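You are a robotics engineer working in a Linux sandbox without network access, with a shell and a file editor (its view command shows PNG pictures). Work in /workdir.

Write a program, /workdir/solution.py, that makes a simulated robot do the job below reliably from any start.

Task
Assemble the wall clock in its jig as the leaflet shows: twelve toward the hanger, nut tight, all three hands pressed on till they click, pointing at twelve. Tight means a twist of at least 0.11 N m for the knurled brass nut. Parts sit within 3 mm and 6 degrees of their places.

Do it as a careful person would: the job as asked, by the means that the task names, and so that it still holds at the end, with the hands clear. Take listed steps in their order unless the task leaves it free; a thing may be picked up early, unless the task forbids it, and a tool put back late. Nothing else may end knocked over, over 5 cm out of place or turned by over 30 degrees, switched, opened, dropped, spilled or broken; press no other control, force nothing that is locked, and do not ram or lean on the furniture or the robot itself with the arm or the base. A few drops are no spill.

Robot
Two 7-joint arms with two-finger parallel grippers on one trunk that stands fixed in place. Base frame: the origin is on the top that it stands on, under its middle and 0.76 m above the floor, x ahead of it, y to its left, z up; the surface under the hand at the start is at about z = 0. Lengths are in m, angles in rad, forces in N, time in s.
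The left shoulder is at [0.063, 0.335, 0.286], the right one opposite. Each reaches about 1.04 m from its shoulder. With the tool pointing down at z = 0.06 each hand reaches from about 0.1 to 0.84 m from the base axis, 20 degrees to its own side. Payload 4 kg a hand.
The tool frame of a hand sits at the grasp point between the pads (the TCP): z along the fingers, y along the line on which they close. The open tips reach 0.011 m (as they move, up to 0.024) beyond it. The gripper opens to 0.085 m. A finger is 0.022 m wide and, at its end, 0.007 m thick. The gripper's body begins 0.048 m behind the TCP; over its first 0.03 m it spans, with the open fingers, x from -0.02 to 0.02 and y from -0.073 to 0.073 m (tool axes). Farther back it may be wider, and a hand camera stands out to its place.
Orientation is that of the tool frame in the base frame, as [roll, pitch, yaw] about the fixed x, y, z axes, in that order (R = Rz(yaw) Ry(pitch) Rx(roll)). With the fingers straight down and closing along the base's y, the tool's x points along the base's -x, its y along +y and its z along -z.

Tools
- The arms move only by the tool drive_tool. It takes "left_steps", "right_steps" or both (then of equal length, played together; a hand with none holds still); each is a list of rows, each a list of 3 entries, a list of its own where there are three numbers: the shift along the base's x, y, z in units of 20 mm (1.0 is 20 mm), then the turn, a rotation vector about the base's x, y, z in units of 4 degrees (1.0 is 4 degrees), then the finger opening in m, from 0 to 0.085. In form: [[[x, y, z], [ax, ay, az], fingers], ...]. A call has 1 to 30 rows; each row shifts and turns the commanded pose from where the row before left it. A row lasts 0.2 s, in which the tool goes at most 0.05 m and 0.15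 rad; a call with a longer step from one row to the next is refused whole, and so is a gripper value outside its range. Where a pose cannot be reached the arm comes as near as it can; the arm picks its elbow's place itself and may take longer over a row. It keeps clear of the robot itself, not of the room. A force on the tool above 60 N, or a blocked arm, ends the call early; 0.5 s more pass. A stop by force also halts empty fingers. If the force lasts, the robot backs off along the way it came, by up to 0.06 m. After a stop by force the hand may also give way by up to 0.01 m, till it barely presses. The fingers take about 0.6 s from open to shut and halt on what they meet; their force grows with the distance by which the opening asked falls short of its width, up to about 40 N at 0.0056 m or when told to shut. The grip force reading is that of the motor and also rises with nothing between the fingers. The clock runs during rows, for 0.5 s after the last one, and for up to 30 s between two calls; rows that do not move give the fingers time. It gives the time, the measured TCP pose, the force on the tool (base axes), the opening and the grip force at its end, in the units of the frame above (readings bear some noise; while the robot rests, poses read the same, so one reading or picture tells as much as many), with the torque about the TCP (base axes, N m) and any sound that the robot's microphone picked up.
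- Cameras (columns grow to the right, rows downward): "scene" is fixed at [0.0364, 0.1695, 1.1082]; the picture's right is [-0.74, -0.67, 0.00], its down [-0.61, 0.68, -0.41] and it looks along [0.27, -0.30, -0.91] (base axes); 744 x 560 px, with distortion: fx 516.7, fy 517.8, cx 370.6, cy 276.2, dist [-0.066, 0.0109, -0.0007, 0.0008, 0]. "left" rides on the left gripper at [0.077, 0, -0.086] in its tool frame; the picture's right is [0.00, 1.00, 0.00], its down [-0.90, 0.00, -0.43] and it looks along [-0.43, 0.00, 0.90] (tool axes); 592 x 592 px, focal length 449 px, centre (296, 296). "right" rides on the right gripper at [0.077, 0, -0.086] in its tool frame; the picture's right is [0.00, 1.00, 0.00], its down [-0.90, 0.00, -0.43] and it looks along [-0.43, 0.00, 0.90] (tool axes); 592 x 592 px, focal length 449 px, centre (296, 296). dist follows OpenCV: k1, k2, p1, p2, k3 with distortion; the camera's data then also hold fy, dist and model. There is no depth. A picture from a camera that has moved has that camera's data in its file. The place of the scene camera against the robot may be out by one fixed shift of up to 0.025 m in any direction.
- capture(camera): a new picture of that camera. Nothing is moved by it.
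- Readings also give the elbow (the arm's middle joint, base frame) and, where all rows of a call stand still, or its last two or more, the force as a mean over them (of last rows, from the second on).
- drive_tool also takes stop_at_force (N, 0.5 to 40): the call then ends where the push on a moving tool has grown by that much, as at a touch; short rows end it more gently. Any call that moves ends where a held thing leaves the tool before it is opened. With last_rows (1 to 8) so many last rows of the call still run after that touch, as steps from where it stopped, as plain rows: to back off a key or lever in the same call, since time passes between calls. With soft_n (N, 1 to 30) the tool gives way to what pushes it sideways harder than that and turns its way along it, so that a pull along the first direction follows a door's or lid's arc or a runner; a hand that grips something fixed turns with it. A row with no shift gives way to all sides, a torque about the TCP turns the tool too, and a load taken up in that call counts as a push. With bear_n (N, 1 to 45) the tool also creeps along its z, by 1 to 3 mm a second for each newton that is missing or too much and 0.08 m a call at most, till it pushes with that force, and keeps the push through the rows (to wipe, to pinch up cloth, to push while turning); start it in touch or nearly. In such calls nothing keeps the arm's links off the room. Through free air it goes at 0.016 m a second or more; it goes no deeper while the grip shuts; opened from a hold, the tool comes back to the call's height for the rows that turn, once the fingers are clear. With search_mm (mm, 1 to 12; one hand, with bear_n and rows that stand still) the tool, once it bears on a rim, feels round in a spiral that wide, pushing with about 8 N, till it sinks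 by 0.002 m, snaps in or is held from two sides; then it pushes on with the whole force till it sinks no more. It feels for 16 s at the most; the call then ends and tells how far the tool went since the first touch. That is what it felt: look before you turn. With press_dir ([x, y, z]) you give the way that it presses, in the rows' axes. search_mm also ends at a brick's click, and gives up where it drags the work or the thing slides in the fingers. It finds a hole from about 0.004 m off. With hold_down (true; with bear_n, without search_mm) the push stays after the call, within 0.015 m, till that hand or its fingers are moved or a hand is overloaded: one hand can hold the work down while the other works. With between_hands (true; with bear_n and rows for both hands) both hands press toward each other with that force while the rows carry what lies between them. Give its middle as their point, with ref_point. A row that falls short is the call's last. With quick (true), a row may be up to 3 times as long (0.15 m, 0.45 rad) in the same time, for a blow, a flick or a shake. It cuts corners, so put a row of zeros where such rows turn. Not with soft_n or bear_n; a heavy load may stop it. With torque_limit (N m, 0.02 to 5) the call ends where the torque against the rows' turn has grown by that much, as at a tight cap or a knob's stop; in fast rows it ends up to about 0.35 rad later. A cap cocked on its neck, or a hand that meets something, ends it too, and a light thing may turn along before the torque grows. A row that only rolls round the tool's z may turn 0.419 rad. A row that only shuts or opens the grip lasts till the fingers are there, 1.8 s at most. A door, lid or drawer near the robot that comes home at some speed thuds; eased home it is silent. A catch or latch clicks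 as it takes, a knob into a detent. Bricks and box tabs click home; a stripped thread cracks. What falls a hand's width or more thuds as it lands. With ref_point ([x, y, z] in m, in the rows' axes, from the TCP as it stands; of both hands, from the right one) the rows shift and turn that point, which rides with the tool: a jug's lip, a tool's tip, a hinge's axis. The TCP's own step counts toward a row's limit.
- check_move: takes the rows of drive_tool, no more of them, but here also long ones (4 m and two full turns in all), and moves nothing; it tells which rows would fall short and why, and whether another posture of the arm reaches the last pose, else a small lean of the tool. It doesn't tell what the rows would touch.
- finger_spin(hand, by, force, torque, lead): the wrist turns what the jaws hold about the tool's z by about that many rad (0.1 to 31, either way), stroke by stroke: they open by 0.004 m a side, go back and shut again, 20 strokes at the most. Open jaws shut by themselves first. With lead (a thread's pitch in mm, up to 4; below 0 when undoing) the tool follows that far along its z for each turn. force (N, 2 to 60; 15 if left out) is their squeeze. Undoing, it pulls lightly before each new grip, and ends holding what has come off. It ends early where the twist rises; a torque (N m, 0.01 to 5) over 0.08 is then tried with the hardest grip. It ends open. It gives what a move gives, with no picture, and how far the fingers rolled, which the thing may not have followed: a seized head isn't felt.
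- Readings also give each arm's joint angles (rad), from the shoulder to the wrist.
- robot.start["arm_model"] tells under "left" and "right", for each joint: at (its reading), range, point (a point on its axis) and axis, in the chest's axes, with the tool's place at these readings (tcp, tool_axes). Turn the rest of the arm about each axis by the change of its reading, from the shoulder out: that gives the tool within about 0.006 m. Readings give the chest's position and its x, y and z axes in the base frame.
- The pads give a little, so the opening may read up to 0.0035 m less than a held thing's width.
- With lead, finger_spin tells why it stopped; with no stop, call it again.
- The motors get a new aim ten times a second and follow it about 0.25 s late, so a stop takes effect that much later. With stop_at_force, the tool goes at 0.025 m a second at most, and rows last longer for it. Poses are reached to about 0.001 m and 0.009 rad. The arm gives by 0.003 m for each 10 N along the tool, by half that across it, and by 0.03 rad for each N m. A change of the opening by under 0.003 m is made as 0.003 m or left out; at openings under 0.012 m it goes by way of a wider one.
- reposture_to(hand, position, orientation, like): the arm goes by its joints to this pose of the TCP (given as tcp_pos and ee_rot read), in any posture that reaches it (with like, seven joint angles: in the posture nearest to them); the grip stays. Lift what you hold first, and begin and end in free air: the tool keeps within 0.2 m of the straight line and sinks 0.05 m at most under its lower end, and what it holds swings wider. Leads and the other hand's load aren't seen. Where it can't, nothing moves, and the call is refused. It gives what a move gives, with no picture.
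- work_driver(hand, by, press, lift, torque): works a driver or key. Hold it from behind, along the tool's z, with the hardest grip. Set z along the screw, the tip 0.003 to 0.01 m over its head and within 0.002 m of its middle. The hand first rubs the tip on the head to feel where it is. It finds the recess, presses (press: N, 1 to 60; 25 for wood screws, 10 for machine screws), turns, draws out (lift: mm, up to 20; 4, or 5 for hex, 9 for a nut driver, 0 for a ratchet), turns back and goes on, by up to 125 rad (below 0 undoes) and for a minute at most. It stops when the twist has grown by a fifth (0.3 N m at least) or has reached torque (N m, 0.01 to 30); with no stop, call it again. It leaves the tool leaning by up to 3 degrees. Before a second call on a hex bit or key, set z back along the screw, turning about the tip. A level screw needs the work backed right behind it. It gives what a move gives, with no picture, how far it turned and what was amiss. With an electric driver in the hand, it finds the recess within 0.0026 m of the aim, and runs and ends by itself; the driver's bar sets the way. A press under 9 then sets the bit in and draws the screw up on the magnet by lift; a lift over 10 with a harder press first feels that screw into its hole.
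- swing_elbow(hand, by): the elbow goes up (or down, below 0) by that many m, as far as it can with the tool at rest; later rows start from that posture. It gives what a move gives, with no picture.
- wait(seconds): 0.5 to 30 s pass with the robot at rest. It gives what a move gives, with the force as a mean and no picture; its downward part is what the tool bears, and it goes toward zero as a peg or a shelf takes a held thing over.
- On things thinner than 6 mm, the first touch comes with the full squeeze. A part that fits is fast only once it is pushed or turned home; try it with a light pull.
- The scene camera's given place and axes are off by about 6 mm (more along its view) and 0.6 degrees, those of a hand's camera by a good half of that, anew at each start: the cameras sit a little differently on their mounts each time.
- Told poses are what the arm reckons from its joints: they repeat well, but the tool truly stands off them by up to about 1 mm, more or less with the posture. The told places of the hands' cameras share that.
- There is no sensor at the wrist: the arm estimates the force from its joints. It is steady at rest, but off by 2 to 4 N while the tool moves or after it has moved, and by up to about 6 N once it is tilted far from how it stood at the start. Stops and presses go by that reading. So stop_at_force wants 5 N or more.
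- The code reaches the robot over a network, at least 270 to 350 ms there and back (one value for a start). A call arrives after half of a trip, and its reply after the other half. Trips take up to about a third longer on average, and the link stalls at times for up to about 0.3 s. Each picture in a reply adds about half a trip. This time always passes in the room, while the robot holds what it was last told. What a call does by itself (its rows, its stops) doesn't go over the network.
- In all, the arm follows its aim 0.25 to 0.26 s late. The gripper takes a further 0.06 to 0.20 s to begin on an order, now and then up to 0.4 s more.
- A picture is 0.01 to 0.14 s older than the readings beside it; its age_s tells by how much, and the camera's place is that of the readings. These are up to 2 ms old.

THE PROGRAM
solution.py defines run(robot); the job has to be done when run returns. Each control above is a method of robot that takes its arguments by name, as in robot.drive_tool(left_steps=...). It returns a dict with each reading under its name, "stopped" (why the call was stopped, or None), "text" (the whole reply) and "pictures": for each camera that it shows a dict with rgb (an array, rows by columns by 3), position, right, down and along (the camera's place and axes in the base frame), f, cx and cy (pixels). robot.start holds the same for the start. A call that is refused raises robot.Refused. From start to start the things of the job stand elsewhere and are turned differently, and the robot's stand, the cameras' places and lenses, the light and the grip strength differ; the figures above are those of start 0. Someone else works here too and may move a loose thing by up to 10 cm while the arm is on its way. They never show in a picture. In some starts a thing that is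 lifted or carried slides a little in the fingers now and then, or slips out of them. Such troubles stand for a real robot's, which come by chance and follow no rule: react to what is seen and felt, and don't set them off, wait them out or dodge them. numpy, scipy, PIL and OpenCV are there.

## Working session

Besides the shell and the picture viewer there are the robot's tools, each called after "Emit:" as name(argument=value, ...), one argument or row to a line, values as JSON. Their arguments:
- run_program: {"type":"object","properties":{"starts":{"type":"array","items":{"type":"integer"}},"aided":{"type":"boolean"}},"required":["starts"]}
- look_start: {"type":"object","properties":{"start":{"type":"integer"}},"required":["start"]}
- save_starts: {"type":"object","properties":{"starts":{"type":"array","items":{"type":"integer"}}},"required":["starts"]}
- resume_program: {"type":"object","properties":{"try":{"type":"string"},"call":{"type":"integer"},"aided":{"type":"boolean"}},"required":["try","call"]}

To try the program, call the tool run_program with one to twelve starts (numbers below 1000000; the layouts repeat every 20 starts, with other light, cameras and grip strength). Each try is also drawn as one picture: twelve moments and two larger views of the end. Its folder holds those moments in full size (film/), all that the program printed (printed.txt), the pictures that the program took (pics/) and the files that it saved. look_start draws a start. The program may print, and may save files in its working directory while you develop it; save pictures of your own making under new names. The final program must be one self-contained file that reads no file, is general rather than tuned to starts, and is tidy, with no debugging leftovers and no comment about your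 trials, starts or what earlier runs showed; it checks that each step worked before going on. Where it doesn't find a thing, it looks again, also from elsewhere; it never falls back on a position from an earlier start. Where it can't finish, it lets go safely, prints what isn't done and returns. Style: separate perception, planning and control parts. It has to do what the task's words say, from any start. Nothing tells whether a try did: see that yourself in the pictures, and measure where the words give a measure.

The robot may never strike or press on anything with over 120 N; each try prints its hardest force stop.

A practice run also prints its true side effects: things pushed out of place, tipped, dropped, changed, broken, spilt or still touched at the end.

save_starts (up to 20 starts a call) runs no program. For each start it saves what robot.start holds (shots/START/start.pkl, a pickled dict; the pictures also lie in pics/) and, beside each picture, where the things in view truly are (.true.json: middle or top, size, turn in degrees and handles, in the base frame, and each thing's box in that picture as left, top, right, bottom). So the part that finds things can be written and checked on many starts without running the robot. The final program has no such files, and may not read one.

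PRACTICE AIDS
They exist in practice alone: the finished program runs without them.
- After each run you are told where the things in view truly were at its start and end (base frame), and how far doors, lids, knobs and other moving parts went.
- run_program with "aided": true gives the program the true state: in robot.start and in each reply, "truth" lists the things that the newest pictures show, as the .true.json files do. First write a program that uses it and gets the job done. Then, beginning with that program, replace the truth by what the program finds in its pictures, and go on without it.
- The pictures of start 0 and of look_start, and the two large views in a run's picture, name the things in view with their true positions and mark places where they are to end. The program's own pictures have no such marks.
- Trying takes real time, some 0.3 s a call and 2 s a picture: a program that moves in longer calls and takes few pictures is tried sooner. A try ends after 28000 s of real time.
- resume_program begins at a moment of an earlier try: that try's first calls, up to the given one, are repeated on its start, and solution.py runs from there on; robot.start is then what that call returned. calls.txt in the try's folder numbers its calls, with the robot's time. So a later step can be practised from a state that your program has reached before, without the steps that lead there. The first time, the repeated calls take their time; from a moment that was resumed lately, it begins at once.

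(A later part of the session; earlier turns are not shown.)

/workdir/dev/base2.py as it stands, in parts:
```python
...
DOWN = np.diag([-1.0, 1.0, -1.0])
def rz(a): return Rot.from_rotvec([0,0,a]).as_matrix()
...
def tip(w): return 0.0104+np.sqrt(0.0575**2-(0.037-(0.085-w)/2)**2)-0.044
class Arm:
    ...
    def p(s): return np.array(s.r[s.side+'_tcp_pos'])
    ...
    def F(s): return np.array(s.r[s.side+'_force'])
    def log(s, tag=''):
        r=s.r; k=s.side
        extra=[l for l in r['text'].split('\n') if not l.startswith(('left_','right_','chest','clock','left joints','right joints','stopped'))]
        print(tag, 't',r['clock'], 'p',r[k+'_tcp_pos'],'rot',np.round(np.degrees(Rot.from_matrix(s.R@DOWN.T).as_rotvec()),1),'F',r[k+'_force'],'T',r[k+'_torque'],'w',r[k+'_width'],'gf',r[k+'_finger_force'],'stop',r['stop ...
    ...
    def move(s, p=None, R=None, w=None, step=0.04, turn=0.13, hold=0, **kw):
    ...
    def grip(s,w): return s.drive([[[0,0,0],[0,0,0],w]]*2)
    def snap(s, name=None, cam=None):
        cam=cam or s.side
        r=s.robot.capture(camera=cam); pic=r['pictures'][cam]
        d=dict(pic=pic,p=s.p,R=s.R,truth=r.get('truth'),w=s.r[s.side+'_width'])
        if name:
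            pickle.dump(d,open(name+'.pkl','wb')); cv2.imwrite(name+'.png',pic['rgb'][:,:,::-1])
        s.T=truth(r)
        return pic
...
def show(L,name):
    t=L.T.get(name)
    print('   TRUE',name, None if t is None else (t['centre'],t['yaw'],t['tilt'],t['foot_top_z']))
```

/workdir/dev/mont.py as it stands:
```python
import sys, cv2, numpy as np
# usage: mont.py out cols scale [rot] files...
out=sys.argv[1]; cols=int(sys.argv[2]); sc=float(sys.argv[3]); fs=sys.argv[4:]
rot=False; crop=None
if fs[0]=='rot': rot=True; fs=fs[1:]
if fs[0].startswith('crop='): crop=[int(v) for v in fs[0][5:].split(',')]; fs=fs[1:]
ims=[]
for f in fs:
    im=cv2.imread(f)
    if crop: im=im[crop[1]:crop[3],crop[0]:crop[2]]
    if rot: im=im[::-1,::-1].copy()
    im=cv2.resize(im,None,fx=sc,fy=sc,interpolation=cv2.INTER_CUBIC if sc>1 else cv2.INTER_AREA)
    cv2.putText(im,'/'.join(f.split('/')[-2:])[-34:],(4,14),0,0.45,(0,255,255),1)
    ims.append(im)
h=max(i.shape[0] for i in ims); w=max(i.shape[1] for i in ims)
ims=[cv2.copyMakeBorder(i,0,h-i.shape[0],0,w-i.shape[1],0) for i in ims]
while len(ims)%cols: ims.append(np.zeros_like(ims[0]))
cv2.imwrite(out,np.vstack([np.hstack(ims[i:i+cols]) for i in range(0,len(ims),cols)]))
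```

```bash
cd /workdir; cut -c1-190 runs/009_start1/printed.txt | head -70
```

```text
hour down t 296.6 p [0.2432, -0.0045, 0.079] rot [-0.  -0.1 -0.2] F [0.2, 0.3, 1.0] T [-0.1, 0.29, 0.18] w 0.026 gf 0.1 stop None []
hour gripped t 298.2 p [0.2432, -0.0045, 0.079] rot [-0.  -0.1 -0.2] F [0.3, 0.3, 0.9] T [-0.1, 0.3, 0.17] w 0.014 gf 22.8 stop None []
hour lifted t 300.1 p [0.2427, -0.0044, 0.0944] rot [-0.  -0.1 -0.2] F [-0.3, 1.3, -1.1] T [-0.13, 0.04, -0.14] w 0.014 gf 23.1 stop None []
   TRUE hour hand ([0.26, -0.005, 0.072], -90.0, 0, [0.069, 0.075])
   TRUE hour hand ([0.323, 0.13, 0.1], -90.0, 1, [0.097, 0.103])
ins t 306.1 p [0.3051, 0.1304, 0.1014] rot [-0.1  0.1  0. ] F [-0.8, 1.2, 0.9] T [-0.04, 0.29, 0.09] w 0.014 gf 22.6 stop stopped in row 7 (left hand): the force on the tool changed by as mu
   TRUE hour hand ([0.323, 0.13, 0.08], -90.0, 1, [0.077, 0.083])
press t 308.0 p [0.3053, 0.1305, 0.1013] rot [-0.1  0.1  0.1] F [-0.9, 1.5, 2.6] T [-0.03, 0.3, 0.09] w 0.014 gf 23.1 stop None []
press t 309.4 p [0.3053, 0.1304, 0.1012] rot [-0.1  0.1  0. ] F [-1.5, 1.9, 5.5] T [-0.03, 0.3, 0.09] w 0.014 gf 22.8 stop None []
press t 310.8 p [0.3054, 0.1302, 0.1011] rot [0.  0.  0.1] F [-2.4, 2.6, 11.2] T [0.0, 0.31, 0.09] w 0.014 gf 22.9 stop None []
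press t 312.2 p [0.3055, 0.1298, 0.1006] rot [0.  0.  0.1] F [-3.0, 2.7, 12.6] T [0.09, 0.26, 0.1] w 0.014 gf 22.9 stop None []
press t 313.6 p [0.3055, 0.1298, 0.1001] rot [0.  0.  0.1] F [-2.3, 3.1, 12.6] T [-0.03, 0.33, 0.09] w 0.014 gf 22.7 stop None []
press t 315.0 p [0.3057, 0.1301, 0.0993] rot [0.  0.  0.1] F [-3.7, 2.7, 14.5] T [0.13, 0.24, 0.06] w 0.014 gf 22.8 stop None []
press t 316.4 p [0.3057, 0.13, 0.0993] rot [ 0.1 -0.1  0.1] F [-2.5, 3.7, 16.2] T [0.14, 0.2, 0.04] w 0.014 gf 22.5 stop None []
press t 317.8 p [0.3057, 0.13, 0.0993] rot [-0.  -0.2  0.1] F [-2.4, 2.7, 18.4] T [0.12, 0.2, 0.05] w 0.014 gf 22.9 stop None []
press t 319.1 p [0.3058, 0.1299, 0.0992] rot [-0.  -0.3  0.1] F [-3.1, 3.5, 24.3] T [0.15, 0.22, 0.04] w 0.014 gf 22.6 stop None []
press t 320.5 p [0.3058, 0.1298, 0.0992] rot [-0.  -0.3 -0. ] F [-3.4, 4.0, 27.0] T [0.16, 0.22, 0.04] w 0.014 gf 23.1 stop None []
press t 321.9 p [0.3058, 0.1298, 0.0992] rot [-0.  -0.3 -0. ] F [-3.7, 4.4, 29.9] T [0.17, 0.23, 0.03] w 0.014 gf 23.3 stop None []
press t 323.3 p [0.3059, 0.1297, 0.0992] rot [ 0.1 -0.3 -0. ] F [-3.9, 4.8, 32.8] T [0.2, 0.25, 0.04] w 0.014 gf 22.9 stop None []
   TRUE hour hand ([0.323, 0.129, 0.08], -90.0, 1, [0.077, 0.083])
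relax t 324.8 p [0.3053, 0.1301, 0.0996] rot [-0.1  0.1  0.1] F [-2.5, 0.6, 2.6] T [0.15, 0.16, 0.11] w 0.014 gf 23.1 stop None []
   TRUE hour hand ([0.323, 0.13, 0.079], -89.0, 6, [0.074, 0.084])
minute down t 333.6 p [0.2432, -0.0694, 0.0787] rot [-0.1  0.1  0.1] F [-1.6, 0.9, 1.6] T [0.09, 0.07, 0.15] w 0.0265 gf 0.0 stop None []
minute gripped t 335.1 p [0.2432, -0.0692, 0.079] rot [-0.1  0.1  0.1] F [-0.6, 2.0, 1.8] T [0.05, 0.22, 0.07] w 0.014 gf 23.1 stop None []
minute lifted t 337.0 p [0.2431, -0.0697, 0.0941] rot [-0.1  0.1  0.1] F [-0.6, 1.0, -0.8] T [-0.05, 0.16, 0.03] w 0.014 gf 22.8 stop None []
   TRUE minute hand ([0.271, -0.07, 0.072], -90.0, 1, [0.069, 0.075])
   TRUE minute hand ([0.332, 0.13, 0.1], -90.0, 1, [0.097, 0.103])
ins t 342.8 p [0.3051, 0.1294, 0.1076] rot [0.3 0.1 0. ] F [-1.0, 0.9, 2.6] T [-0.07, -0.01, 0.01] w 0.014 gf 23.0 stop stopped in row 5 (left hand): the force on the tool changed by as much
   TRUE minute hand ([0.333, 0.129, 0.086], -90.0, 1, [0.083, 0.089])
press t 344.7 p [0.3055, 0.1294, 0.1075] rot [0.2 0.1 0. ] F [-1.0, 1.5, 3.6] T [-0.16, -0.05, -0.01] w 0.014 gf 23.0 stop None []
press t 346.1 p [0.3055, 0.1294, 0.1075] rot [0.3 0.1 0. ] F [-1.5, 2.1, 6.6] T [-0.16, -0.03, -0.02] w 0.014 gf 22.6 stop None []
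press t 347.5 p [0.3056, 0.1293, 0.1074] rot [0.3 0.1 0. ] F [-2.0, 2.4, 9.4] T [-0.15, -0.03, -0.01] w 0.014 gf 22.5 stop None []
press t 348.9 p [0.3056, 0.1292, 0.1066] rot [ 0.2 -0.  -0. ] F [-2.7, 1.4, 12.5] T [-0.09, -0.11, 0.03] w 0.014 gf 22.9 stop None []
press t 350.3 p [0.3058, 0.1292, 0.1063] rot [ 0.2 -0.  -0. ] F [-2.9, 1.3, 12.9] T [-0.09, -0.12, 0.04] w 0.014 gf 23.0 stop None []
press t 351.7 p [0.3056, 0.1292, 0.1062] rot [ 0.3 -0.2 -0. ] F [-1.9, 2.2, 15.8] T [-0.07, -0.13, 0.03] w 0.014 gf 22.3 stop None []
press t 353.1 p [0.3057, 0.1293, 0.1059] rot [ 0.2 -0.2 -0. ] F [-1.9, 2.9, 18.4] T [-0.09, -0.07, 0.04] w 0.014 gf 22.8 stop None []
press t 354.5 p [0.3058, 0.1294, 0.1054] rot [ 0.2 -0.2 -0. ] F [-2.3, 3.1, 20.8] T [-0.08, -0.05, 0.04] w 0.014 gf 22.4 stop None []
press t 355.9 p [0.3061, 0.1295, 0.1043] rot [ 0.3 -0.2 -0. ] F [-1.6, 1.4, 21.8] T [0.21, 0.07, 0.06] w 0.014 gf 23.1 stop None ['heard: snap']
   TRUE minute hand ([0.334, 0.129, 0.086], -90.0, 0, [0.083, 0.089])
relax t 357.4 p [0.3057, 0.13, 0.1048] rot [0.1 0.  0. ] F [0.5, -0.7, 4.7] T [0.11, 0.09, 0.02] w 0.014 gf 22.0 stop None []
   TRUE minute hand ([0.333, 0.13, 0.084], -89.0, 6, [0.078, 0.09])
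second down t 366.5 p [0.2428, -0.1315, 0.0787] rot [-0.1  0.  -0. ] F [1.0, 0.1, 0.8] T [0.04, 0.39, 0.4] w 0.026 gf 0.1 stop None []
second gripped t 367.9 p [0.2428, -0.1316, 0.0785] rot [-0.1  0.  -0. ] F [0.8, -0.8, 0.8] T [0.13, 0.3, 0.38] w 0.014 gf 22.8 stop None []
second lifted t 369.7 p [0.243, -0.1315, 0.0934] rot [-0.2  0.  -0. ] F [-1.8, -0.3, -0.3] T [0.14, 0.05, -0.12] w 0.014 gf 22.5 stop None []
   TRUE second hand ([0.272, -0.131, 0.074], -90.0, 0, [0.069, 0.078])
   TRUE second hand ([0.334, 0.13, 0.102], -90.0, 0, [0.098, 0.106])
ins t 375.6 p [0.3052, 0.1299, 0.1126] rot [ 0. -0. -0.] F [-1.2, 1.3, 1.2] T [-0.06, 0.09, 0.08] w 0.014 gf 22.6 stop stopped in row 4 (left hand): the force on the tool changed by as much 
   TRUE second hand ([0.334, 0.13, 0.093], -90.0, 0, [0.089, 0.097])
press t 377.5 p [0.3054, 0.1299, 0.1125] rot [ 0.  -0.1 -0. ] F [-1.3, 1.2, 2.9] T [-0.01, 0.04, 0.07] w 0.014 gf 22.9 stop None []
press t 378.9 p [0.3054, 0.1297, 0.1124] rot [ 0.  -0.1 -0. ] F [-1.8, 1.7, 5.6] T [-0.01, 0.06, 0.07] w 0.014 gf 22.3 stop None []
press t 380.3 p [0.3055, 0.1297, 0.1123] rot [-0.1 -0.2 -0.1] F [-2.2, 1.0, 10.8] T [-0.02, 0.06, 0.06] w 0.014 gf 22.8 stop None []
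press t 381.7 p [0.3054, 0.1295, 0.112] rot [-0.1 -0.2 -0.1] F [-2.0, 1.6, 13.0] T [-0.04, 0.12, 0.03] w 0.014 gf 22.4 stop None []
press t 383.1 p [0.3054, 0.1295, 0.112] rot [-0.1 -0.2 -0.1] F [-2.2, 1.8, 13.8] T [-0.05, 0.12, 0.04] w 0.014 gf 23.0 stop None []
press t 384.5 p [0.3054, 0.1295, 0.1116] rot [ 0.  -0.3 -0.1] F [-2.9, 2.5, 18.7] T [-0.03, 0.14, 0.03] w 0.014 gf 22.7 stop None []
press t 385.9 p [0.3055, 0.1295, 0.1111] rot [ 0.  -0.3 -0.1] F [-3.2, 1.9, 19.5] T [0.05, 0.12, 0.08] w 0.014 gf 22.9 stop None []
press t 387.2 p [0.3055, 0.1297, 0.1104] rot [ 0.  -0.3 -0.2] F [-3.4, 2.4, 21.5] T [0.03, 0.12, 0.1] w 0.014 gf 22.8 stop None []
press t 388.6 p [0.3055, 0.1297, 0.1103] rot [ 0.1 -0.3 -0.2] F [-4.2, 2.8, 25.7] T [0.08, 0.12, 0.1] w 0.014 gf 23.5 stop None []
press t 390.0 p [0.3055, 0.1296, 0.1101] rot [ 0.1 -0.3 -0.2] F [-4.5, 3.1, 28.1] T [0.09, 0.12, 0.09] w 0.014 gf 23.0 stop None []
press t 391.4 p [0.3055, 0.1296, 0.1099] rot [ 0.2 -0.4 -0.2] F [-4.8, 3.2, 30.6] T [0.13, 0.13, 0.1] w 0.014 gf 23.0 stop None []
   TRUE second hand ([0.334, 0.129, 0.093], -90.0, 0, [0.089, 0.097])
relax t 392.9 p [0.3055, 0.1299, 0.1109] rot [ 0.  -0.1 -0.1] F [0.1, 0.7, 5.1] T [-0.06, 0.29, 0.1] w 0.014 gf 22.8 stop None []
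   TRUE second hand ([0.334, 0.129, 0.091], -90.0, 6, [0.084, 0.099])
```

```bash
cd /workdir; cat > dev/aid3.py <<'EOF'
def pick(L,name,xy,ztip,dia,yaw=0,open_by=0.012,squeeze=0.003):
    R=rz(yaw)@DOWN
    L.move([*L.cp[:2],max(L.cp[2],0.135)])
    L.move([*xy,0.135],R,w=dia+open_by)
    L.move([*xy,0.10],R)
    L.move([*xy,ztip+tip(dia)],R,step=0.01,stop_at_force=8); L.log(name+' down')
    L.grip(max(0,dia-squeeze)); L.log(name+' gripped'); L.snap(name+'_1grip')
    L.move(L.cp+[0,0,0.015],step=0.005); L.log(name+' lifted'); L.snap(name+'_2lift')
def run(robot):
    L=Arm(robot,'left'); B=np.array([0.305,0.13])
    L.w=0.03
    for name,y,zs,wp in [('hour',-0.135,0.076,0.007),('minute',-0.199,0.082,0.006),('second',-0.262,0.088,0.0)]:
        pick(L,name,B+[-0.062,y],0.0552,0.014,squeeze=0.014); show(L,name+' hand')
        t=tip(0.014)
        L.move([*L.cp[:2],0.098+t]); L.move([*B,0.098+t]); L.snap(name+'_3over'); show(L,name+' hand')
        L.move([*B,zs-0.003+t],step=0.004,stop_at_force=5); L.log('ins'); L.snap(name+'_4'); show(L,name+' hand')
        L.grip(0.022); L.snap(name+'_4r'); show(L,name+' hand')
        L.move([*B,0.1+t]); L.snap(name+'_4s'); show(L,name+' hand')
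        L.grip(wp); L.log('narrow'); L.snap(name+'_4t')
        L.move([*B,zs+t],step=0.003,stop_at_force=5); L.log('touch'); L.snap(name+'_4u'); show(L,name+' hand')
        for i in range(16):
            L.move(L.cp+[0,0,-0.0012],hold=2); L.log('press')
            if L.F[2]>36 or 'snap' in L.r['text']: break
        L.snap(name+'_4p'); show(L,name+' hand')
        L.move([*L.cp[:2],L.p[2]]); L.log('relax')
        L.move([*B,0.14]); L.grip(0.026); L.snap(name+'_5done'); show(L,name+' hand')
EOF
cat dev/base2.py dev/aid3.py > solution.py
```

```text
(no output)
```

Emit:
resume_program(
  try="008_start1",
  call=101,
  aided=true,
)

```text
start 1: the program ran to its end; ended at 398 s after 94 calls; force stops 0; side effects: none; picture: runs/010_start1/film.png
truly, at the start (base frame, m): rubber gasket middle [0.357, -0.005, 0.054], turned -90.0 degrees; berry clock dial middle [0.305, 0.33, 0.057], turned -55.0 degrees; steel washer middle [0.357, -0.07, 0.053], turned -90.0 degrees; knurled brass nut middle [0.357, -0.132, 0.054], turned -90.0 degrees; hour hand middle [0.26, -0.005, 0.057], turned -90.0 degrees; minute hand middle [0.271, -0.069, 0.057], turned -90.0 degrees; second hand middle [0.271, -0.132, 0.058], turned -90.0 degrees; leaflet middle [0.63, -0.115, 0.373], turned -90.0 degrees; drying box door middle [0.501, -0.076, 0.127], turned to 0.0 degrees (shut 0.0, open 110.0); clock movement middle [0.318, 0.13, 0.066], turned -90.0 degrees; drying box plug middle [0.42, -0.448, 0.16], turned 180.0 degrees; drying box knob middle [0.494, -0.254, 0.08], turned to -35.0 degrees (shut -35.0, open 35.0); clock work board middle [0.305, 0.13, 0.03], turned -90.0 degrees; drying box cord middle [0.471, -0.39, 0.031]
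truly, at the end (base frame, m): berry clock dial middle [0.305, 0.13, 0.067], turned -93.0 degrees; steel washer middle [0.305, 0.13, 0.066], turned -92.0 degrees; knurled brass nut middle [0.305, 0.129, 0.071], turned -101.0 degrees; hour hand middle [0.322, 0.129, 0.079], turned -91.0 degrees; minute hand middle [0.333, 0.129, 0.085], turned -90.0 degrees; second hand middle [0.333, 0.129, 0.092], turned -91.0 degrees; clock work board middle [0.305, 0.13, 0.03], turned -90.0 degrees; drying box door middle [0.501, -0.076, 0.127], turned to 0.0 degrees (shut 0.0, open 110.0); leaflet middle [0.63, -0.115, 0.373], turned -90.0 degrees; mixing cup middle [0.432, 0.508, 0.035], turned -90.0 degrees; drying box knob middle [0.494, -0.254, 0.08], turned to -35.0 degrees (shut -35.0, open 35.0)
truly, parts that move: drying box door turns from 0 (shut) to 110 (open) degrees: 0 at the start, 0 to 0 on the way, 0 at the end; drying box knob turns from -35 (shut) to 35 (open) degrees: -35 at the start, -35 to -35 on the way, -35 at the end; press ram slides from 0 (shut) to 36 (open) mm: 0 at the start, 0 to 0 on the way, 0 at the end; press plate slides from 0 (shut) to 14 (open) mm: -0 at the start, -0 to -0 on the way, -0 at the end
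18] w 0.0255 gf 0.1 stop None []
second gripped t 369.5 p [0.2432, -0.132, 0.0782] rot [ 0.1 -0.2  0.1] F [0.2, -0.1, -0.2] T [-0.04, 0.03, 0.19] w 0.014 gf 22.8 stop None []
second lifted t 371.4 p [0.2432, -0.1325, 0.0929] rot [ 0.1 -0.2  0.1] F [-0.9, 0.5, -0.6] T [0.08, 0.18, -0.17] w 0.014 gf 23.2 stop None []
   TRUE second hand ([0.271, -0.132, 0.073], -90.0, 0, [0.068, 0.077])
   TRUE second hand ([0.332, 0.129, 0.101], -90.0, 0, [0.097, 0.106])
ins t 377.4 p [0.3048, 0.1295, 0.1127] rot [0.2 0.  0. ] F [-1.9, 1.5, 1.4] T [-0.08, -0.17, -0.05] w 0.014 gf 23.2 stop stopped in row 4 (left hand): the force on the tool changed by as much as was asked; the commanded pose now lies on the row's line, as far along as the tool got []
   TRUE second hand ([0.333, 0.129, 0.093], -90.0, 0, [0.089, 0.097])
   TRUE second hand ([0.333, 0.129, 0.091], -91.0, 6, [0.084, 0.099])
   TRUE second hand ([0.333, 0.129, 0.091], -91.0, 6, [0.084, 0.099])
narrow t 382.8 p [0.3038, 0.1299, 0.124] rot [0.2 0.  0. ] F [-2.5, 0.6, -1.2] T [0.07, -0.17, -0.17] w 0.0 gf 16.3 stop None []
touch t 384.6 p [0.3049, 0.1304, 0.1215] rot [0.2 0.  0. ] F [-1.4, 0.9, 1.3] T [0.02, 0.0, -0.11] w 0.0 gf 12.9 stop stopped in row 3 (left hand): the force on the tool changed by as much as was asked; the commanded pose now lies on the row's line, as far along as the tool got []
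   TRUE second hand ([0.333, 0.129, 0.093], -91.0, 0, [0.089, 0.097])
press t 386.4 p [0.3051, 0.1304, 0.1214] rot [0.2 0.  0. ] F [-1.4, 1.5, 3.1] T [-0.04, -0.04, -0.12] w 0.0 gf 13.5 stop None []
press t 387.9 p [0.3051, 0.1303, 0.1213] rot [0.2 0.  0. ] F [-2.0, 1.9, 5.9] T [-0.01, -0.03, -0.12] w 0.0 gf 12.9 stop None []
press t 389.2 p [0.305, 0.1302, 0.1211] rot [ 0.2 -0.1  0. ] F [-1.5, 2.7, 8.7] T [0.03, -0.13, -0.12] w 0.0 gf 13.0 stop None []
press t 390.6 p [0.3052, 0.1302, 0.121] rot [ 0.2 -0.1  0. ] F [-3.5, 3.0, 11.9] T [-0.03, -0.15, -0.13] w 0.0 gf 12.9 stop None []
press t 392.0 p [0.3053, 0.1299, 0.1208] rot [ 0.3 -0.2 -0. ] F [-2.8, 3.7, 14.6] T [-0.02, -0.2, -0.12] w 0.0 gf 13.3 stop None []
press t 393.4 p [0.305, 0.1302, 0.1199] rot [ 0.3 -0.2 -0. ] F [-1.4, 3.7, 16.1] T [0.02, 0.04, -0.04] w 0.0 gf 13.0 stop None ['heard: snap']
   TRUE second hand ([0.333, 0.129, 0.092], -91.0, 1, [0.087, 0.096])
relax t 394.9 p [0.3049, 0.1304, 0.1202] rot [ 0.2 -0.1  0.1] F [0.3, 2.0, 3.9] T [-0.04, -0.01, -0.04] w 0.0 gf 13.0 stop None []
   TRUE second hand ([0.333, 0.129, 0.092], -91.0, 0, [0.088, 0.096])
```

```bash
cd /workdir; cut -c1-170 runs/010_start1/printed.txt
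```

```text
hour down t 296.8 p [0.243, -0.0044, 0.0793] rot [0.1 0.1 0. ] F [0.0, 0.7, 0.4] T [-0.03, 0.2, 0.25] w 0.026 gf 0.1 stop None []
hour gripped t 298.4 p [0.2431, -0.0046, 0.0796] rot [-0.   0.1  0. ] F [-0.4, -0.4, 0.8] T [0.01, 0.09, 0.22] w 0.014 gf 23.3 stop None []
hour lifted t 300.2 p [0.243, -0.0048, 0.0945] rot [0.1 0.1 0. ] F [-0.7, 1.7, -1.3] T [-0.29, -0.08, -0.18] w 0.014 gf 22.6 stop None []
   TRUE hour hand ([0.26, -0.005, 0.072], -90.0, 0, [0.069, 0.075])
   TRUE hour hand ([0.322, 0.13, 0.1], -90.0, 0, [0.097, 0.103])
ins t 306.0 p [0.305, 0.1303, 0.1021] rot [ 0.1  0.1 -0.1] F [-1.0, 1.1, 1.0] T [0.06, 0.24, 0.1] w 0.014 gf 22.9 stop stopped in row 7 (left hand): the force on the tool
   TRUE hour hand ([0.322, 0.13, 0.08], -90.0, 0, [0.077, 0.083])
   TRUE hour hand ([0.322, 0.13, 0.079], -90.0, 6, [0.074, 0.084])
   TRUE hour hand ([0.322, 0.13, 0.079], -90.0, 6, [0.074, 0.084])
narrow t 311.3 p [0.3051, 0.1297, 0.1236] rot [ 0.1  0.1 -0. ] F [-0.5, 0.5, -0.2] T [0.08, 0.21, -0.18] w 0.0068 gf 0.0 stop None []
touch t 314.0 p [0.3053, 0.1297, 0.1073] rot [ 0.1  0.1 -0. ] F [-1.3, 1.2, 1.3] T [-0.1, 0.14, 0.02] w 0.0068 gf 0.0 stop stopped in row 7 (left hand): the force on the 
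   TRUE hour hand ([0.322, 0.13, 0.08], -90.0, 0, [0.077, 0.083])
press t 315.9 p [0.3056, 0.1296, 0.1073] rot [ 0.1  0.1 -0. ] F [-1.2, 1.4, 3.1] T [-0.12, 0.17, 0.03] w 0.0068 gf 0.4 stop None []
press t 317.3 p [0.3056, 0.1295, 0.1072] rot [ 0.2 -0.  -0.1] F [-1.8, 1.9, 5.9] T [-0.1, 0.19, 0.03] w 0.0068 gf 0.2 stop None []
press t 318.7 p [0.3057, 0.1294, 0.1071] rot [ 0.2 -0.  -0.1] F [-2.2, 2.3, 8.8] T [-0.08, 0.2, 0.03] w 0.0068 gf 0.0 stop None []
press t 320.1 p [0.3058, 0.1294, 0.1069] rot [ 0.1 -0.1 -0.1] F [-2.3, 1.7, 13.9] T [-0.13, 0.24, 0.02] w 0.0068 gf 0.0 stop None []
press t 321.5 p [0.3058, 0.1294, 0.1059] rot [ 0.2 -0.  -0.1] F [-2.3, 3.4, 14.8] T [-0.07, 0.34, 0.11] w 0.0068 gf 0.2 stop None ['heard: snap']
   TRUE hour hand ([0.323, 0.13, 0.079], -91.0, 0, [0.076, 0.082])
relax t 323.0 p [0.3058, 0.1294, 0.1061] rot [ 0.2  0.1 -0.1] F [-0.6, 2.2, 4.3] T [-0.13, 0.31, 0.1] w 0.0068 gf 0.1 stop None []
   TRUE hour hand ([0.323, 0.13, 0.079], -91.0, 0, [0.076, 0.082])
minute down t 331.6 p [0.2433, -0.069, 0.0788] rot [-0.2 -0.   0.1] F [-1.0, 0.5, 1.0] T [-0.02, 0.01, 0.17] w 0.0255 gf 0.1 stop None []
minute gripped t 333.2 p [0.2433, -0.069, 0.0791] rot [-0.2 -0.   0.1] F [-1.3, 0.7, 1.0] T [0.01, -0.04, 0.19] w 0.014 gf 22.8 stop None []
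minute lifted t 335.1 p [0.2436, -0.0689, 0.0938] rot [-0.2 -0.   0.1] F [-1.5, 0.0, -0.5] T [0.03, 0.02, -0.04] w 0.014 gf 23.0 stop None []
   TRUE minute hand ([0.271, -0.069, 0.072], -89.0, 1, [0.068, 0.075])
   TRUE minute hand ([0.332, 0.131, 0.1], -89.0, 1, [0.097, 0.103])
ins t 340.9 p [0.3049, 0.1305, 0.1099] rot [-0.1 -0.   0.1] F [-0.2, 1.2, 0.7] T [0.02, 0.32, -0.04] w 0.014 gf 22.4 stop stopped in row 5 (left hand): the force on the t
   TRUE minute hand ([0.333, 0.13, 0.088], -89.0, 1, [0.085, 0.091])
   TRUE minute hand ([0.332, 0.13, 0.084], -89.0, 6, [0.077, 0.09])
   TRUE minute hand ([0.332, 0.13, 0.084], -89.0, 6, [0.077, 0.09])
narrow t 346.3 p [0.305, 0.1293, 0.1239] rot [-0.1 -0.   0.1] F [-0.7, -0.3, -0.2] T [-0.08, 0.18, -0.14] w 0.0068 gf 0.0 stop None []
touch t 348.8 p [0.3052, 0.13, 0.1135] rot [-0.1 -0.   0.1] F [-1.5, -1.0, -0.5] T [0.18, 0.05, 0.12] w 0.0068 gf 0.0 stop stopped in row 6 (left hand): the force on the 
   TRUE minute hand ([0.333, 0.13, 0.086], -90.0, 0, [0.083, 0.089])
press t 350.6 p [0.3053, 0.1299, 0.1135] rot [-0.1 -0.   0.1] F [-1.7, -0.9, 1.4] T [0.17, 0.07, 0.12] w 0.0068 gf 0.1 stop None []
press t 352.0 p [0.3054, 0.1298, 0.1133] rot [-0.1 -0.   0.1] F [-2.1, -0.5, 4.2] T [0.18, 0.07, 0.12] w 0.0068 gf 0.0 stop None []
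press t 353.4 p [0.3056, 0.1296, 0.1132] rot [-0.1 -0.   0. ] F [-2.8, -0.1, 7.1] T [0.2, 0.08, 0.11] w 0.0068 gf 0.0 stop None []
press t 354.8 p [0.3056, 0.1297, 0.1131] rot [-0.2 -0.1  0. ] F [-2.8, -0.9, 9.7] T [0.17, 0.04, 0.12] w 0.0068 gf 0.0 stop None []
press t 356.2 p [0.3053, 0.1298, 0.112] rot [-0.1 -0.1  0. ] F [-3.1, -1.1, 13.2] T [0.33, 0.09, 0.13] w 0.0068 gf 0.1 stop None ['heard: snap']
   TRUE minute hand ([0.333, 0.13, 0.085], -90.0, 0, [0.082, 0.088])
relax t 357.7 p [0.3054, 0.1299, 0.1122] rot [-0.2 -0.   0. ] F [-1.7, -2.3, 4.9] T [0.3, 0.06, 0.12] w 0.0068 gf 0.1 stop None []
   TRUE minute hand ([0.333, 0.13, 0.085], -90.0, 0, [0.082, 0.088])
second down t 367.1 p [0.2431, -0.132, 0.0779] rot [ 0.1 -0.2  0.1] F [0.1, -0.1, -0.2] T [-0.06, 0.03, 0.18] w 0.0255 gf 0.1 stop None []
second gripped t 369.5 p [0.2432, -0.132, 0.0782] rot [ 0.1 -0.2  0.1] F [0.2, -0.1, -0.2] T [-0.04, 0.03, 0.19] w 0.014 gf 22.8 stop None []
second lifted t 371.4 p [0.2432, -0.1325, 0.0929] rot [ 0.1 -0.2  0.1] F [-0.9, 0.5, -0.6] T [0.08, 0.18, -0.17] w 0.014 gf 23.2 stop None []
   TRUE second hand ([0.271, -0.132, 0.073], -90.0, 0, [0.068, 0.077])
   TRUE second hand ([0.332, 0.129, 0.101], -90.0, 0, [0.097, 0.106])
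ins t 377.4 p [0.3048, 0.1295, 0.1127] rot [0.2 0.  0. ] F [-1.9, 1.5, 1.4] T [-0.08, -0.17, -0.05] w 0.014 gf 23.2 stop stopped in row 4 (left hand): the force on the to
   TRUE second hand ([0.333, 0.129, 0.093], -90.0, 0, [0.089, 0.097])
   TRUE second hand ([0.333, 0.129, 0.091], -91.0, 6, [0.084, 0.099])
   TRUE second hand ([0.333, 0.129, 0.091], -91.0, 6, [0.084, 0.099])
narrow t 382.8 p [0.3038, 0.1299, 0.124] rot [0.2 0.  0. ] F [-2.5, 0.6, -1.2] T [0.07, -0.17, -0.17] w 0.0 gf 16.3 stop None []
touch t 384.6 p [0.3049, 0.1304, 0.1215] rot [0.2 0.  0. ] F [-1.4, 0.9, 1.3] T [0.02, 0.0, -0.11] w 0.0 gf 12.9 stop stopped in row 3 (left hand): the force on the tool 
   TRUE second hand ([0.333, 0.129, 0.093], -91.0, 0, [0.089, 0.097])
press t 386.4 p [0.3051, 0.1304, 0.1214] rot [0.2 0.  0. ] F [-1.4, 1.5, 3.1] T [-0.04, -0.04, -0.12] w 0.0 gf 13.5 stop None []
press t 387.9 p [0.3051, 0.1303, 0.1213] rot [0.2 0.  0. ] F [-2.0, 1.9, 5.9] T [-0.01, -0.03, -0.12] w 0.0 gf 12.9 stop None []
press t 389.2 p [0.305, 0.1302, 0.1211] rot [ 0.2 -0.1  0. ] F [-1.5, 2.7, 8.7] T [0.03, -0.13, -0.12] w 0.0 gf 13.0 stop None []
press t 390.6 p [0.3052, 0.1302, 0.121] rot [ 0.2 -0.1  0. ] F [-3.5, 3.0, 11.9] T [-0.03, -0.15, -0.13] w 0.0 gf 12.9 stop None []
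press t 392.0 p [0.3053, 0.1299, 0.1208] rot [ 0.3 -0.2 -0. ] F [-2.8, 3.7, 14.6] T [-0.02, -0.2, -0.12] w 0.0 gf 13.3 stop None []
press t 393.4 p [0.305, 0.1302, 0.1199] rot [ 0.3 -0.2 -0. ] F [-1.4, 3.7, 16.1] T [0.02, 0.04, -0.04] w 0.0 gf 13.0 stop None ['heard: snap']
   TRUE second hand ([0.333, 0.129, 0.092], -91.0, 1, [0.087, 0.096])
relax t 394.9 p [0.3049, 0.1304, 0.1202] rot [ 0.2 -0.1  0.1] F [0.3, 2.0, 3.9] T [-0.04, -0.01, -0.04] w 0.0 gf 13.0 stop None []
   TRUE second hand ([0.333, 0.129, 0.092], -91.0, 0, [0.088, 0.096])
```

```bash
cd /workdir; df -h . | tail -1; ls runs/010_start1/pics | head; cat runs/010_start1/pics/$(ls runs/010_start1/pics | grep json | head -1); echo; ls -la --time-style=full-iso runs/010_start1 | sort -k7 | sed -n '4,6p;$p'; cat dev/geo.py dev/ba1.py; python - <<'EOF'
import json,glob
for s in range(20):
    T={}
    for f in glob.glob(f'shots/{s}/pics/*.true.json'):
        d=json.load(open(f))
        for t in (d if isinstance(d,list) else d.get('things',[])): T[t['name']]=t
    print(s,[(k[:5],T[k].get('centre') or T[k].get('middle'),T[k].get('yaw')) for k in ['clock work board','berry clock dial','steel washer'] if k in T], len(T))
EOF
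```

```text
/dev/vda        252G  1.9G   80G   3% /
125_left.json
125_left.png
131_left.json
131_left.png
133_left.json
133_left.png
136_left.json
136_left.png
139_left.json
139_left.png
{"position": [0.2317, 0.1479, 0.1789], "right": [0.2072, 0.9783, -0.0023], "down": [0.8847, -0.1864, 0.4272], "along": [0.4175, -0.0906, -0.9042], "f": 449.3, "cx": 296.0, "cy": 296.0, "age_s": 0.09}
drwxr-xr-x 11 agent agent    4096 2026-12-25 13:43:59.119266188 +0000 ..
-rw-r--r--  1 agent agent    4755 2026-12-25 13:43:59.132883793 +0000 solution.py
-rw-r--r--  1 agent agent 1053482 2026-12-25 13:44:09.680290065 +0000 hour_1grip.pkl
drwxr-xr-x  4 agent agent    4096 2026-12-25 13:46:49.591258532 +0000 .
import pickle,glob,numpy as np,cv2,sys
from scipy.spatial.transform import Rotation as Rot
np.set_printoptions(precision=3,suppress=True,linewidth=200)
def ortho(C):
    u,s,v=np.linalg.svd(C); return u@v
x=np.load('dev/mount1_cam.npy')
def pose(d):
    p=d['pic']; C=ortho(np.array([p['right'],p['down'],p['along']]).T); pos=np.array(p['position'])
    return pos+C@x[:3], C@Rot.from_rotvec(x[3:6]).as_matrix()
def proj(P,pos,C,f=449.3):
    q=(P-pos)@C; return q[...,:2]/q[...,2:]*f+295.5
def plane(f,o,a,b,ra,rb,res=0.00005,tick=0.002):
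    d=pickle.load(open(f,'rb')); pos,C=pose(d)
    A,Bv=np.meshgrid(np.arange(ra[0],ra[1],res),np.arange(rb[1],rb[0],-res))
    P=np.array(o)+A[...,None]*np.array(a)+Bv[...,None]*np.array(b)
    uv=proj(P,pos,C).astype(np.float32)
    im=cv2.remap(d['pic']['rgb'],uv[...,0],uv[...,1],cv2.INTER_CUBIC)[:,:,::-1].copy()
    im=(255*(im/255.)**0.6).astype(np.uint8)
    for t in np.arange(np.ceil(rb[0]/tick)*tick,rb[1],tick):
        r=int((rb[1]-t)/res); cv2.line(im,(0,r),(20,r),(0,255,0),1); cv2.putText(im,'%.0f'%(t*1000),(22,r+4),0,0.4,(0,255,0),1)
    for t in np.arange(np.ceil(ra[0]/tick)*tick,ra[1],tick):
        r=int((t-ra[0])/res); cv2.line(im,(r,0),(r,20),(0,255,0),1); cv2.putText(im,'%.0f'%(t*1000),(r-6,32),0,0.4,(0,255,0),1)
    return im
if __name__=='__main__':
    R='runs/004_start1/'
    ims=[plane(R+n,[0.305,0.13,0],[1,0,0],[0,0,1],[-0.01,0.01],[0.052,0.097]) for n in ['shaft12n.pkl','shaft12.pkl','shaft30.pkl']]
    ims.append(plane(R+'side_gasket.pkl',[0.357,-0.005,0],[0.866,-0.5,0],[0,0,1],[-0.02,0.02],[0.03,0.075]))
    h=min(i.shape[0] for i in ims)
    cv2.imwrite('view/a.png',np.hstack([i[:h] for i in ims]))
    R='runs/003_start1/'
    ims=[plane(R+n+'.pkl',[0.305-0.0575,0.13+y,z],[0,-1,0],[1,0,0],[-0.012,0.012],[-0.012,0.072],res=0.00008) for n,y,z in [('hour_hand',-0.135,0.06),('minute_hand',-0.199,0.06),('second_hand',-0.262,0.06)]]
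    ims2=[plane(R+n+'.pkl',[0.357,0.13+y,z],[0,-1,0],[1,0,0],[-0.02,0.02],[-0.02,0.02],res=0.00008) for n,y,z in [('rubber_gasket',-0.135,0.055),('steel_washer',-0.2,0.054),('knurled_brass_nut',-0.262,0.058)]]
    o=np.zeros((1051,1950,3),np.uint8); a=np.hstack(ims); o[:a.shape[0],:a.shape[1]]=a
    for i,m in enumerate(ims2): o[(i//2)*510:(i//2)*510+m.shape[0],920+(i%2)*510:920+(i%2)*510+m.shape[1]]=m
    cv2.imwrite('view/b.png',o)
import pickle,glob,numpy as np,cv2,sys
from scipy.spatial.transform import Rotation as Rot
from scipy.optimize import least_squares
from scipy import ndimage as ndi
np.set_printoptions(precision=3,suppress=True,linewidth=200)
fs=sorted(glob.glob('runs/004_start1/cal*.pkl'))
D=[pickle.load(open(f,'rb')) for f in fs]
def ortho(C):
    u,s,v=np.linalg.svd(C); return u@v
CA=np.arcsin(0.4305)
Cn=np.array([[0,1,0],[-np.cos(CA),0,-np.sin(CA)],[-np.sin(CA),0,np.cos(CA)]]).T
def pose(d,x,mode):
    p=d['pic']
    if mode=='cam':
        C=ortho(np.array([p['right'],p['down'],p['along']]).T); pos=np.array(p['position'])
    else:
        C=d['R']@Cn; pos=d['p']+d['R']@np.array([0.077,0,-0.0864])
    return pos+C@x[:3], C@Rot.from_rotvec(x[3:6]).as_matrix()
def proj(P,pos,C,f=449.3):
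    q=(P-pos)@C; return q[...,:2]/q[...,2:]*f+295.5
def back(uv,pos,C,z):
    r=C@np.array([(uv[0]-295.5)/449.3,(uv[1]-295.5)/449.3,1]); return pos+r*(z-pos[2])/r[2]
def rect(im,pos,C,c,z,half,res):
    g=np.arange(-half,half+1e-9,res); X,Y=np.meshgrid(c[0]+g,c[1]+g,indexing='ij')
    uv=proj(np.stack([X,Y,np.full_like(X,z)],-1),pos,C).astype(np.float32)
    return cv2.remap(im,uv[...,0],uv[...,1],cv2.INTER_LINEAR), X,Y,uv
B=np.array([0.305,0.13])
obs=[]; tiles=[]
for i,d in enumerate(D):
    pos,C=pose(d,np.zeros(6),'cam'); row=[]
    for j,off in enumerate([(0,0.088),(0,-0.088),(0.075,0)]):
        im,X,Y,uv=rect(d['pic']['rgb'],pos,C,B+off,0.04,0.022,0.0002)
        row.append(im)
        b=im[...,2].astype(float); bg=np.median(b); top=np.percentile(b,97)
        m=b>(bg+top)/2
        lab,n=ndi.label(m); 
        if j<2 and n and uv.min()>0 and uv.max()<591 and top-bg>50:
            a=ndi.sum(m,lab,range(1,n+1)); k=np.argmax(a)+1; mm=lab==k
            area=mm.sum()*0.04
            P=np.array([X[mm].mean(),Y[mm].mean(),0.04]); print(i,j,area,(P[:2]-B)*1000)
            obs.append((i,j,proj(P,pos,C),area))
    tiles.append(np.vstack(row))
cv2.imwrite('view/a.png',cv2.resize(np.hstack(tiles),None,fx=0.66,fy=0.66)[:,:,::-1])
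med=[np.median([o[3] for o in obs if o[1]==j]) for j in range(2)]
obs=[o for o in obs if abs(o[3]/med[o[1]]-1)<0.12]
for mode in ['cam','tcp']:
    def res(x):
        return np.concatenate([proj(x[6+3*j:9+3*j],*pose(D[i],x,mode))-uv for i,j,uv,a in obs])
    x0=np.r_[np.zeros(6),B[0],B[1]+0.088,0.04,B[0],B[1]-0.088,0.04]
    s=least_squares(res,x0,x_scale=1e-3)
    print(mode,'mount mm',s.x[:3]*1000,'deg',np.degrees(s.x[3:6]),'pts',s.x[6:]*1000,'rms',np.sqrt(np.mean(s.fun**2)))
    print(s.fun.reshape(-1,2).T)
    np.save(f'dev/mount1_{mode}.npy',s.x[:6])
0 [('clock', [0.305, 0.08, 0.03], -90.0), ('berry', [0.305, 0.28, 0.057], -55.0), ('steel', [0.357, -0.12, 0.053], -90.0)] 16
1 [('clock', [0.305, 0.13, 0.03], -90.0), ('berry', [0.305, 0.33, 0.057], -55.0), ('steel', [0.357, -0.07, 0.053], -90.0)] 14
2 [('clock', [0.255, 0.13, 0.03], -90.0), ('berry', [0.255, 0.33, 0.057], -55.0), ('steel', [0.307, -0.07, 0.053], -90.0)] 15
3 [('clock', [0.255, 0.08, 0.03], -90.0), ('berry', [0.255, 0.28, 0.057], -55.0), ('steel', [0.307, -0.12, 0.053], -90.0)] 16
4 [('clock', [0.255, 0.13, 0.03], -90.0), ('berry', [0.255, 0.33, 0.057], -55.0), ('steel', [0.307, -0.07, 0.053], -90.0)] 16
5 [('clock', [0.305, 0.13, 0.03], -90.0), ('berry', [0.305, 0.33, 0.057], -55.0), ('steel', [0.357, -0.07, 0.053], -90.0)] 16
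6 [('clock', [0.255, 0.13, 0.03], -90.0), ('berry', [0.255, 0.33, 0.057], -55.0), ('steel', [0.307, -0.07, 0.053], -90.0)] 16
7 [('clock', [0.255, 0.13, 0.03], -90.0), ('berry', [0.255, 0.33, 0.057], -55.0), ('steel', [0.307, -0.07, 0.053], -90.0)] 15
8 [('clock', [0.255, 0.13, 0.03], -90.0), ('berry', [0.255, 0.33, 0.057], -55.0), ('steel', [0.307, -0.07, 0.053], -90.0)] 16
9 [('clock', [0.255, 0.13, 0.03], -90.0), ('berry', [0.255, 0.33, 0.057], -55.0), ('steel', [0.307, -0.07, 0.053], -90.0)] 15
10 [('clock', [0.305, 0.08, 0.03], -90.0), ('berry', [0.305, 0.28, 0.057], -55.0), ('steel', [0.357, -0.12, 0.053], -90.0)] 15
11 [('clock', [0.305, 0.13, 0.03], -90.0), ('berry', [0.305, 0.33, 0.057], -55.0), ('steel', [0.357, -0.07, 0.053], -90.0)] 16
12 [('clock', [0.255, 0.08, 0.03], -90.0), ('berry', [0.255, 0.28, 0.057], -55.0), ('steel', [0.307, -0.12, 0.053], -90.0)] 16
13 [('berry', [0.305, 0.23, 0.057], -55.0), ('steel', [0.357, -0.17, 0.053], -90.0)] 16
14 [('clock', [0.255, 0.13, 0.03], -90.0), ('berry', [0.255, 0.33, 0.057], -55.0), ('steel', [0.307, -0.07, 0.053], -90.0)] 15
15 [('clock', [0.305, 0.13, 0.03], -90.0), ('berry', [0.305, 0.33, 0.057], -55.0), ('steel', [0.357, -0.07, 0.053], -90.0)] 16
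16 [('clock', [0.255, 0.13, 0.03], -90.0), ('berry', [0.255, 0.33, 0.057], -55.0), ('steel', [0.307, -0.07, 0.053], -90.0)] 16
17 [('clock', [0.255, 0.13, 0.03], -90.0), ('berry', [0.255, 0.33, 0.057], -55.0), ('steel', [0.307, -0.07, 0.053], -90.0)] 16
18 [('clock', [0.255, 0.13, 0.03], -90.0), ('berry', [0.255, 0.33, 0.057], -55.0), ('steel', [0.307, -0.07, 0.053], -90.0)] 16
19 [('clock', [0.255, 0.13, 0.03], -90.0), ('berry', [0.255, 0.33, 0.057], -55.0), ('steel', [0.307, -0.07, 0.053], -90.0)] 14
```

```bash
cd /workdir; R=runs/005_start2; python dev/mont.py view/a.png 3 0.9 rot $R/top.png $R/cal00.png $R/cal03.png runs/007_start1/gasket_0above.png runs/007_start1/gasket_3over.png runs/007_start1/dial_3over.png
```

```text
(no output)
```

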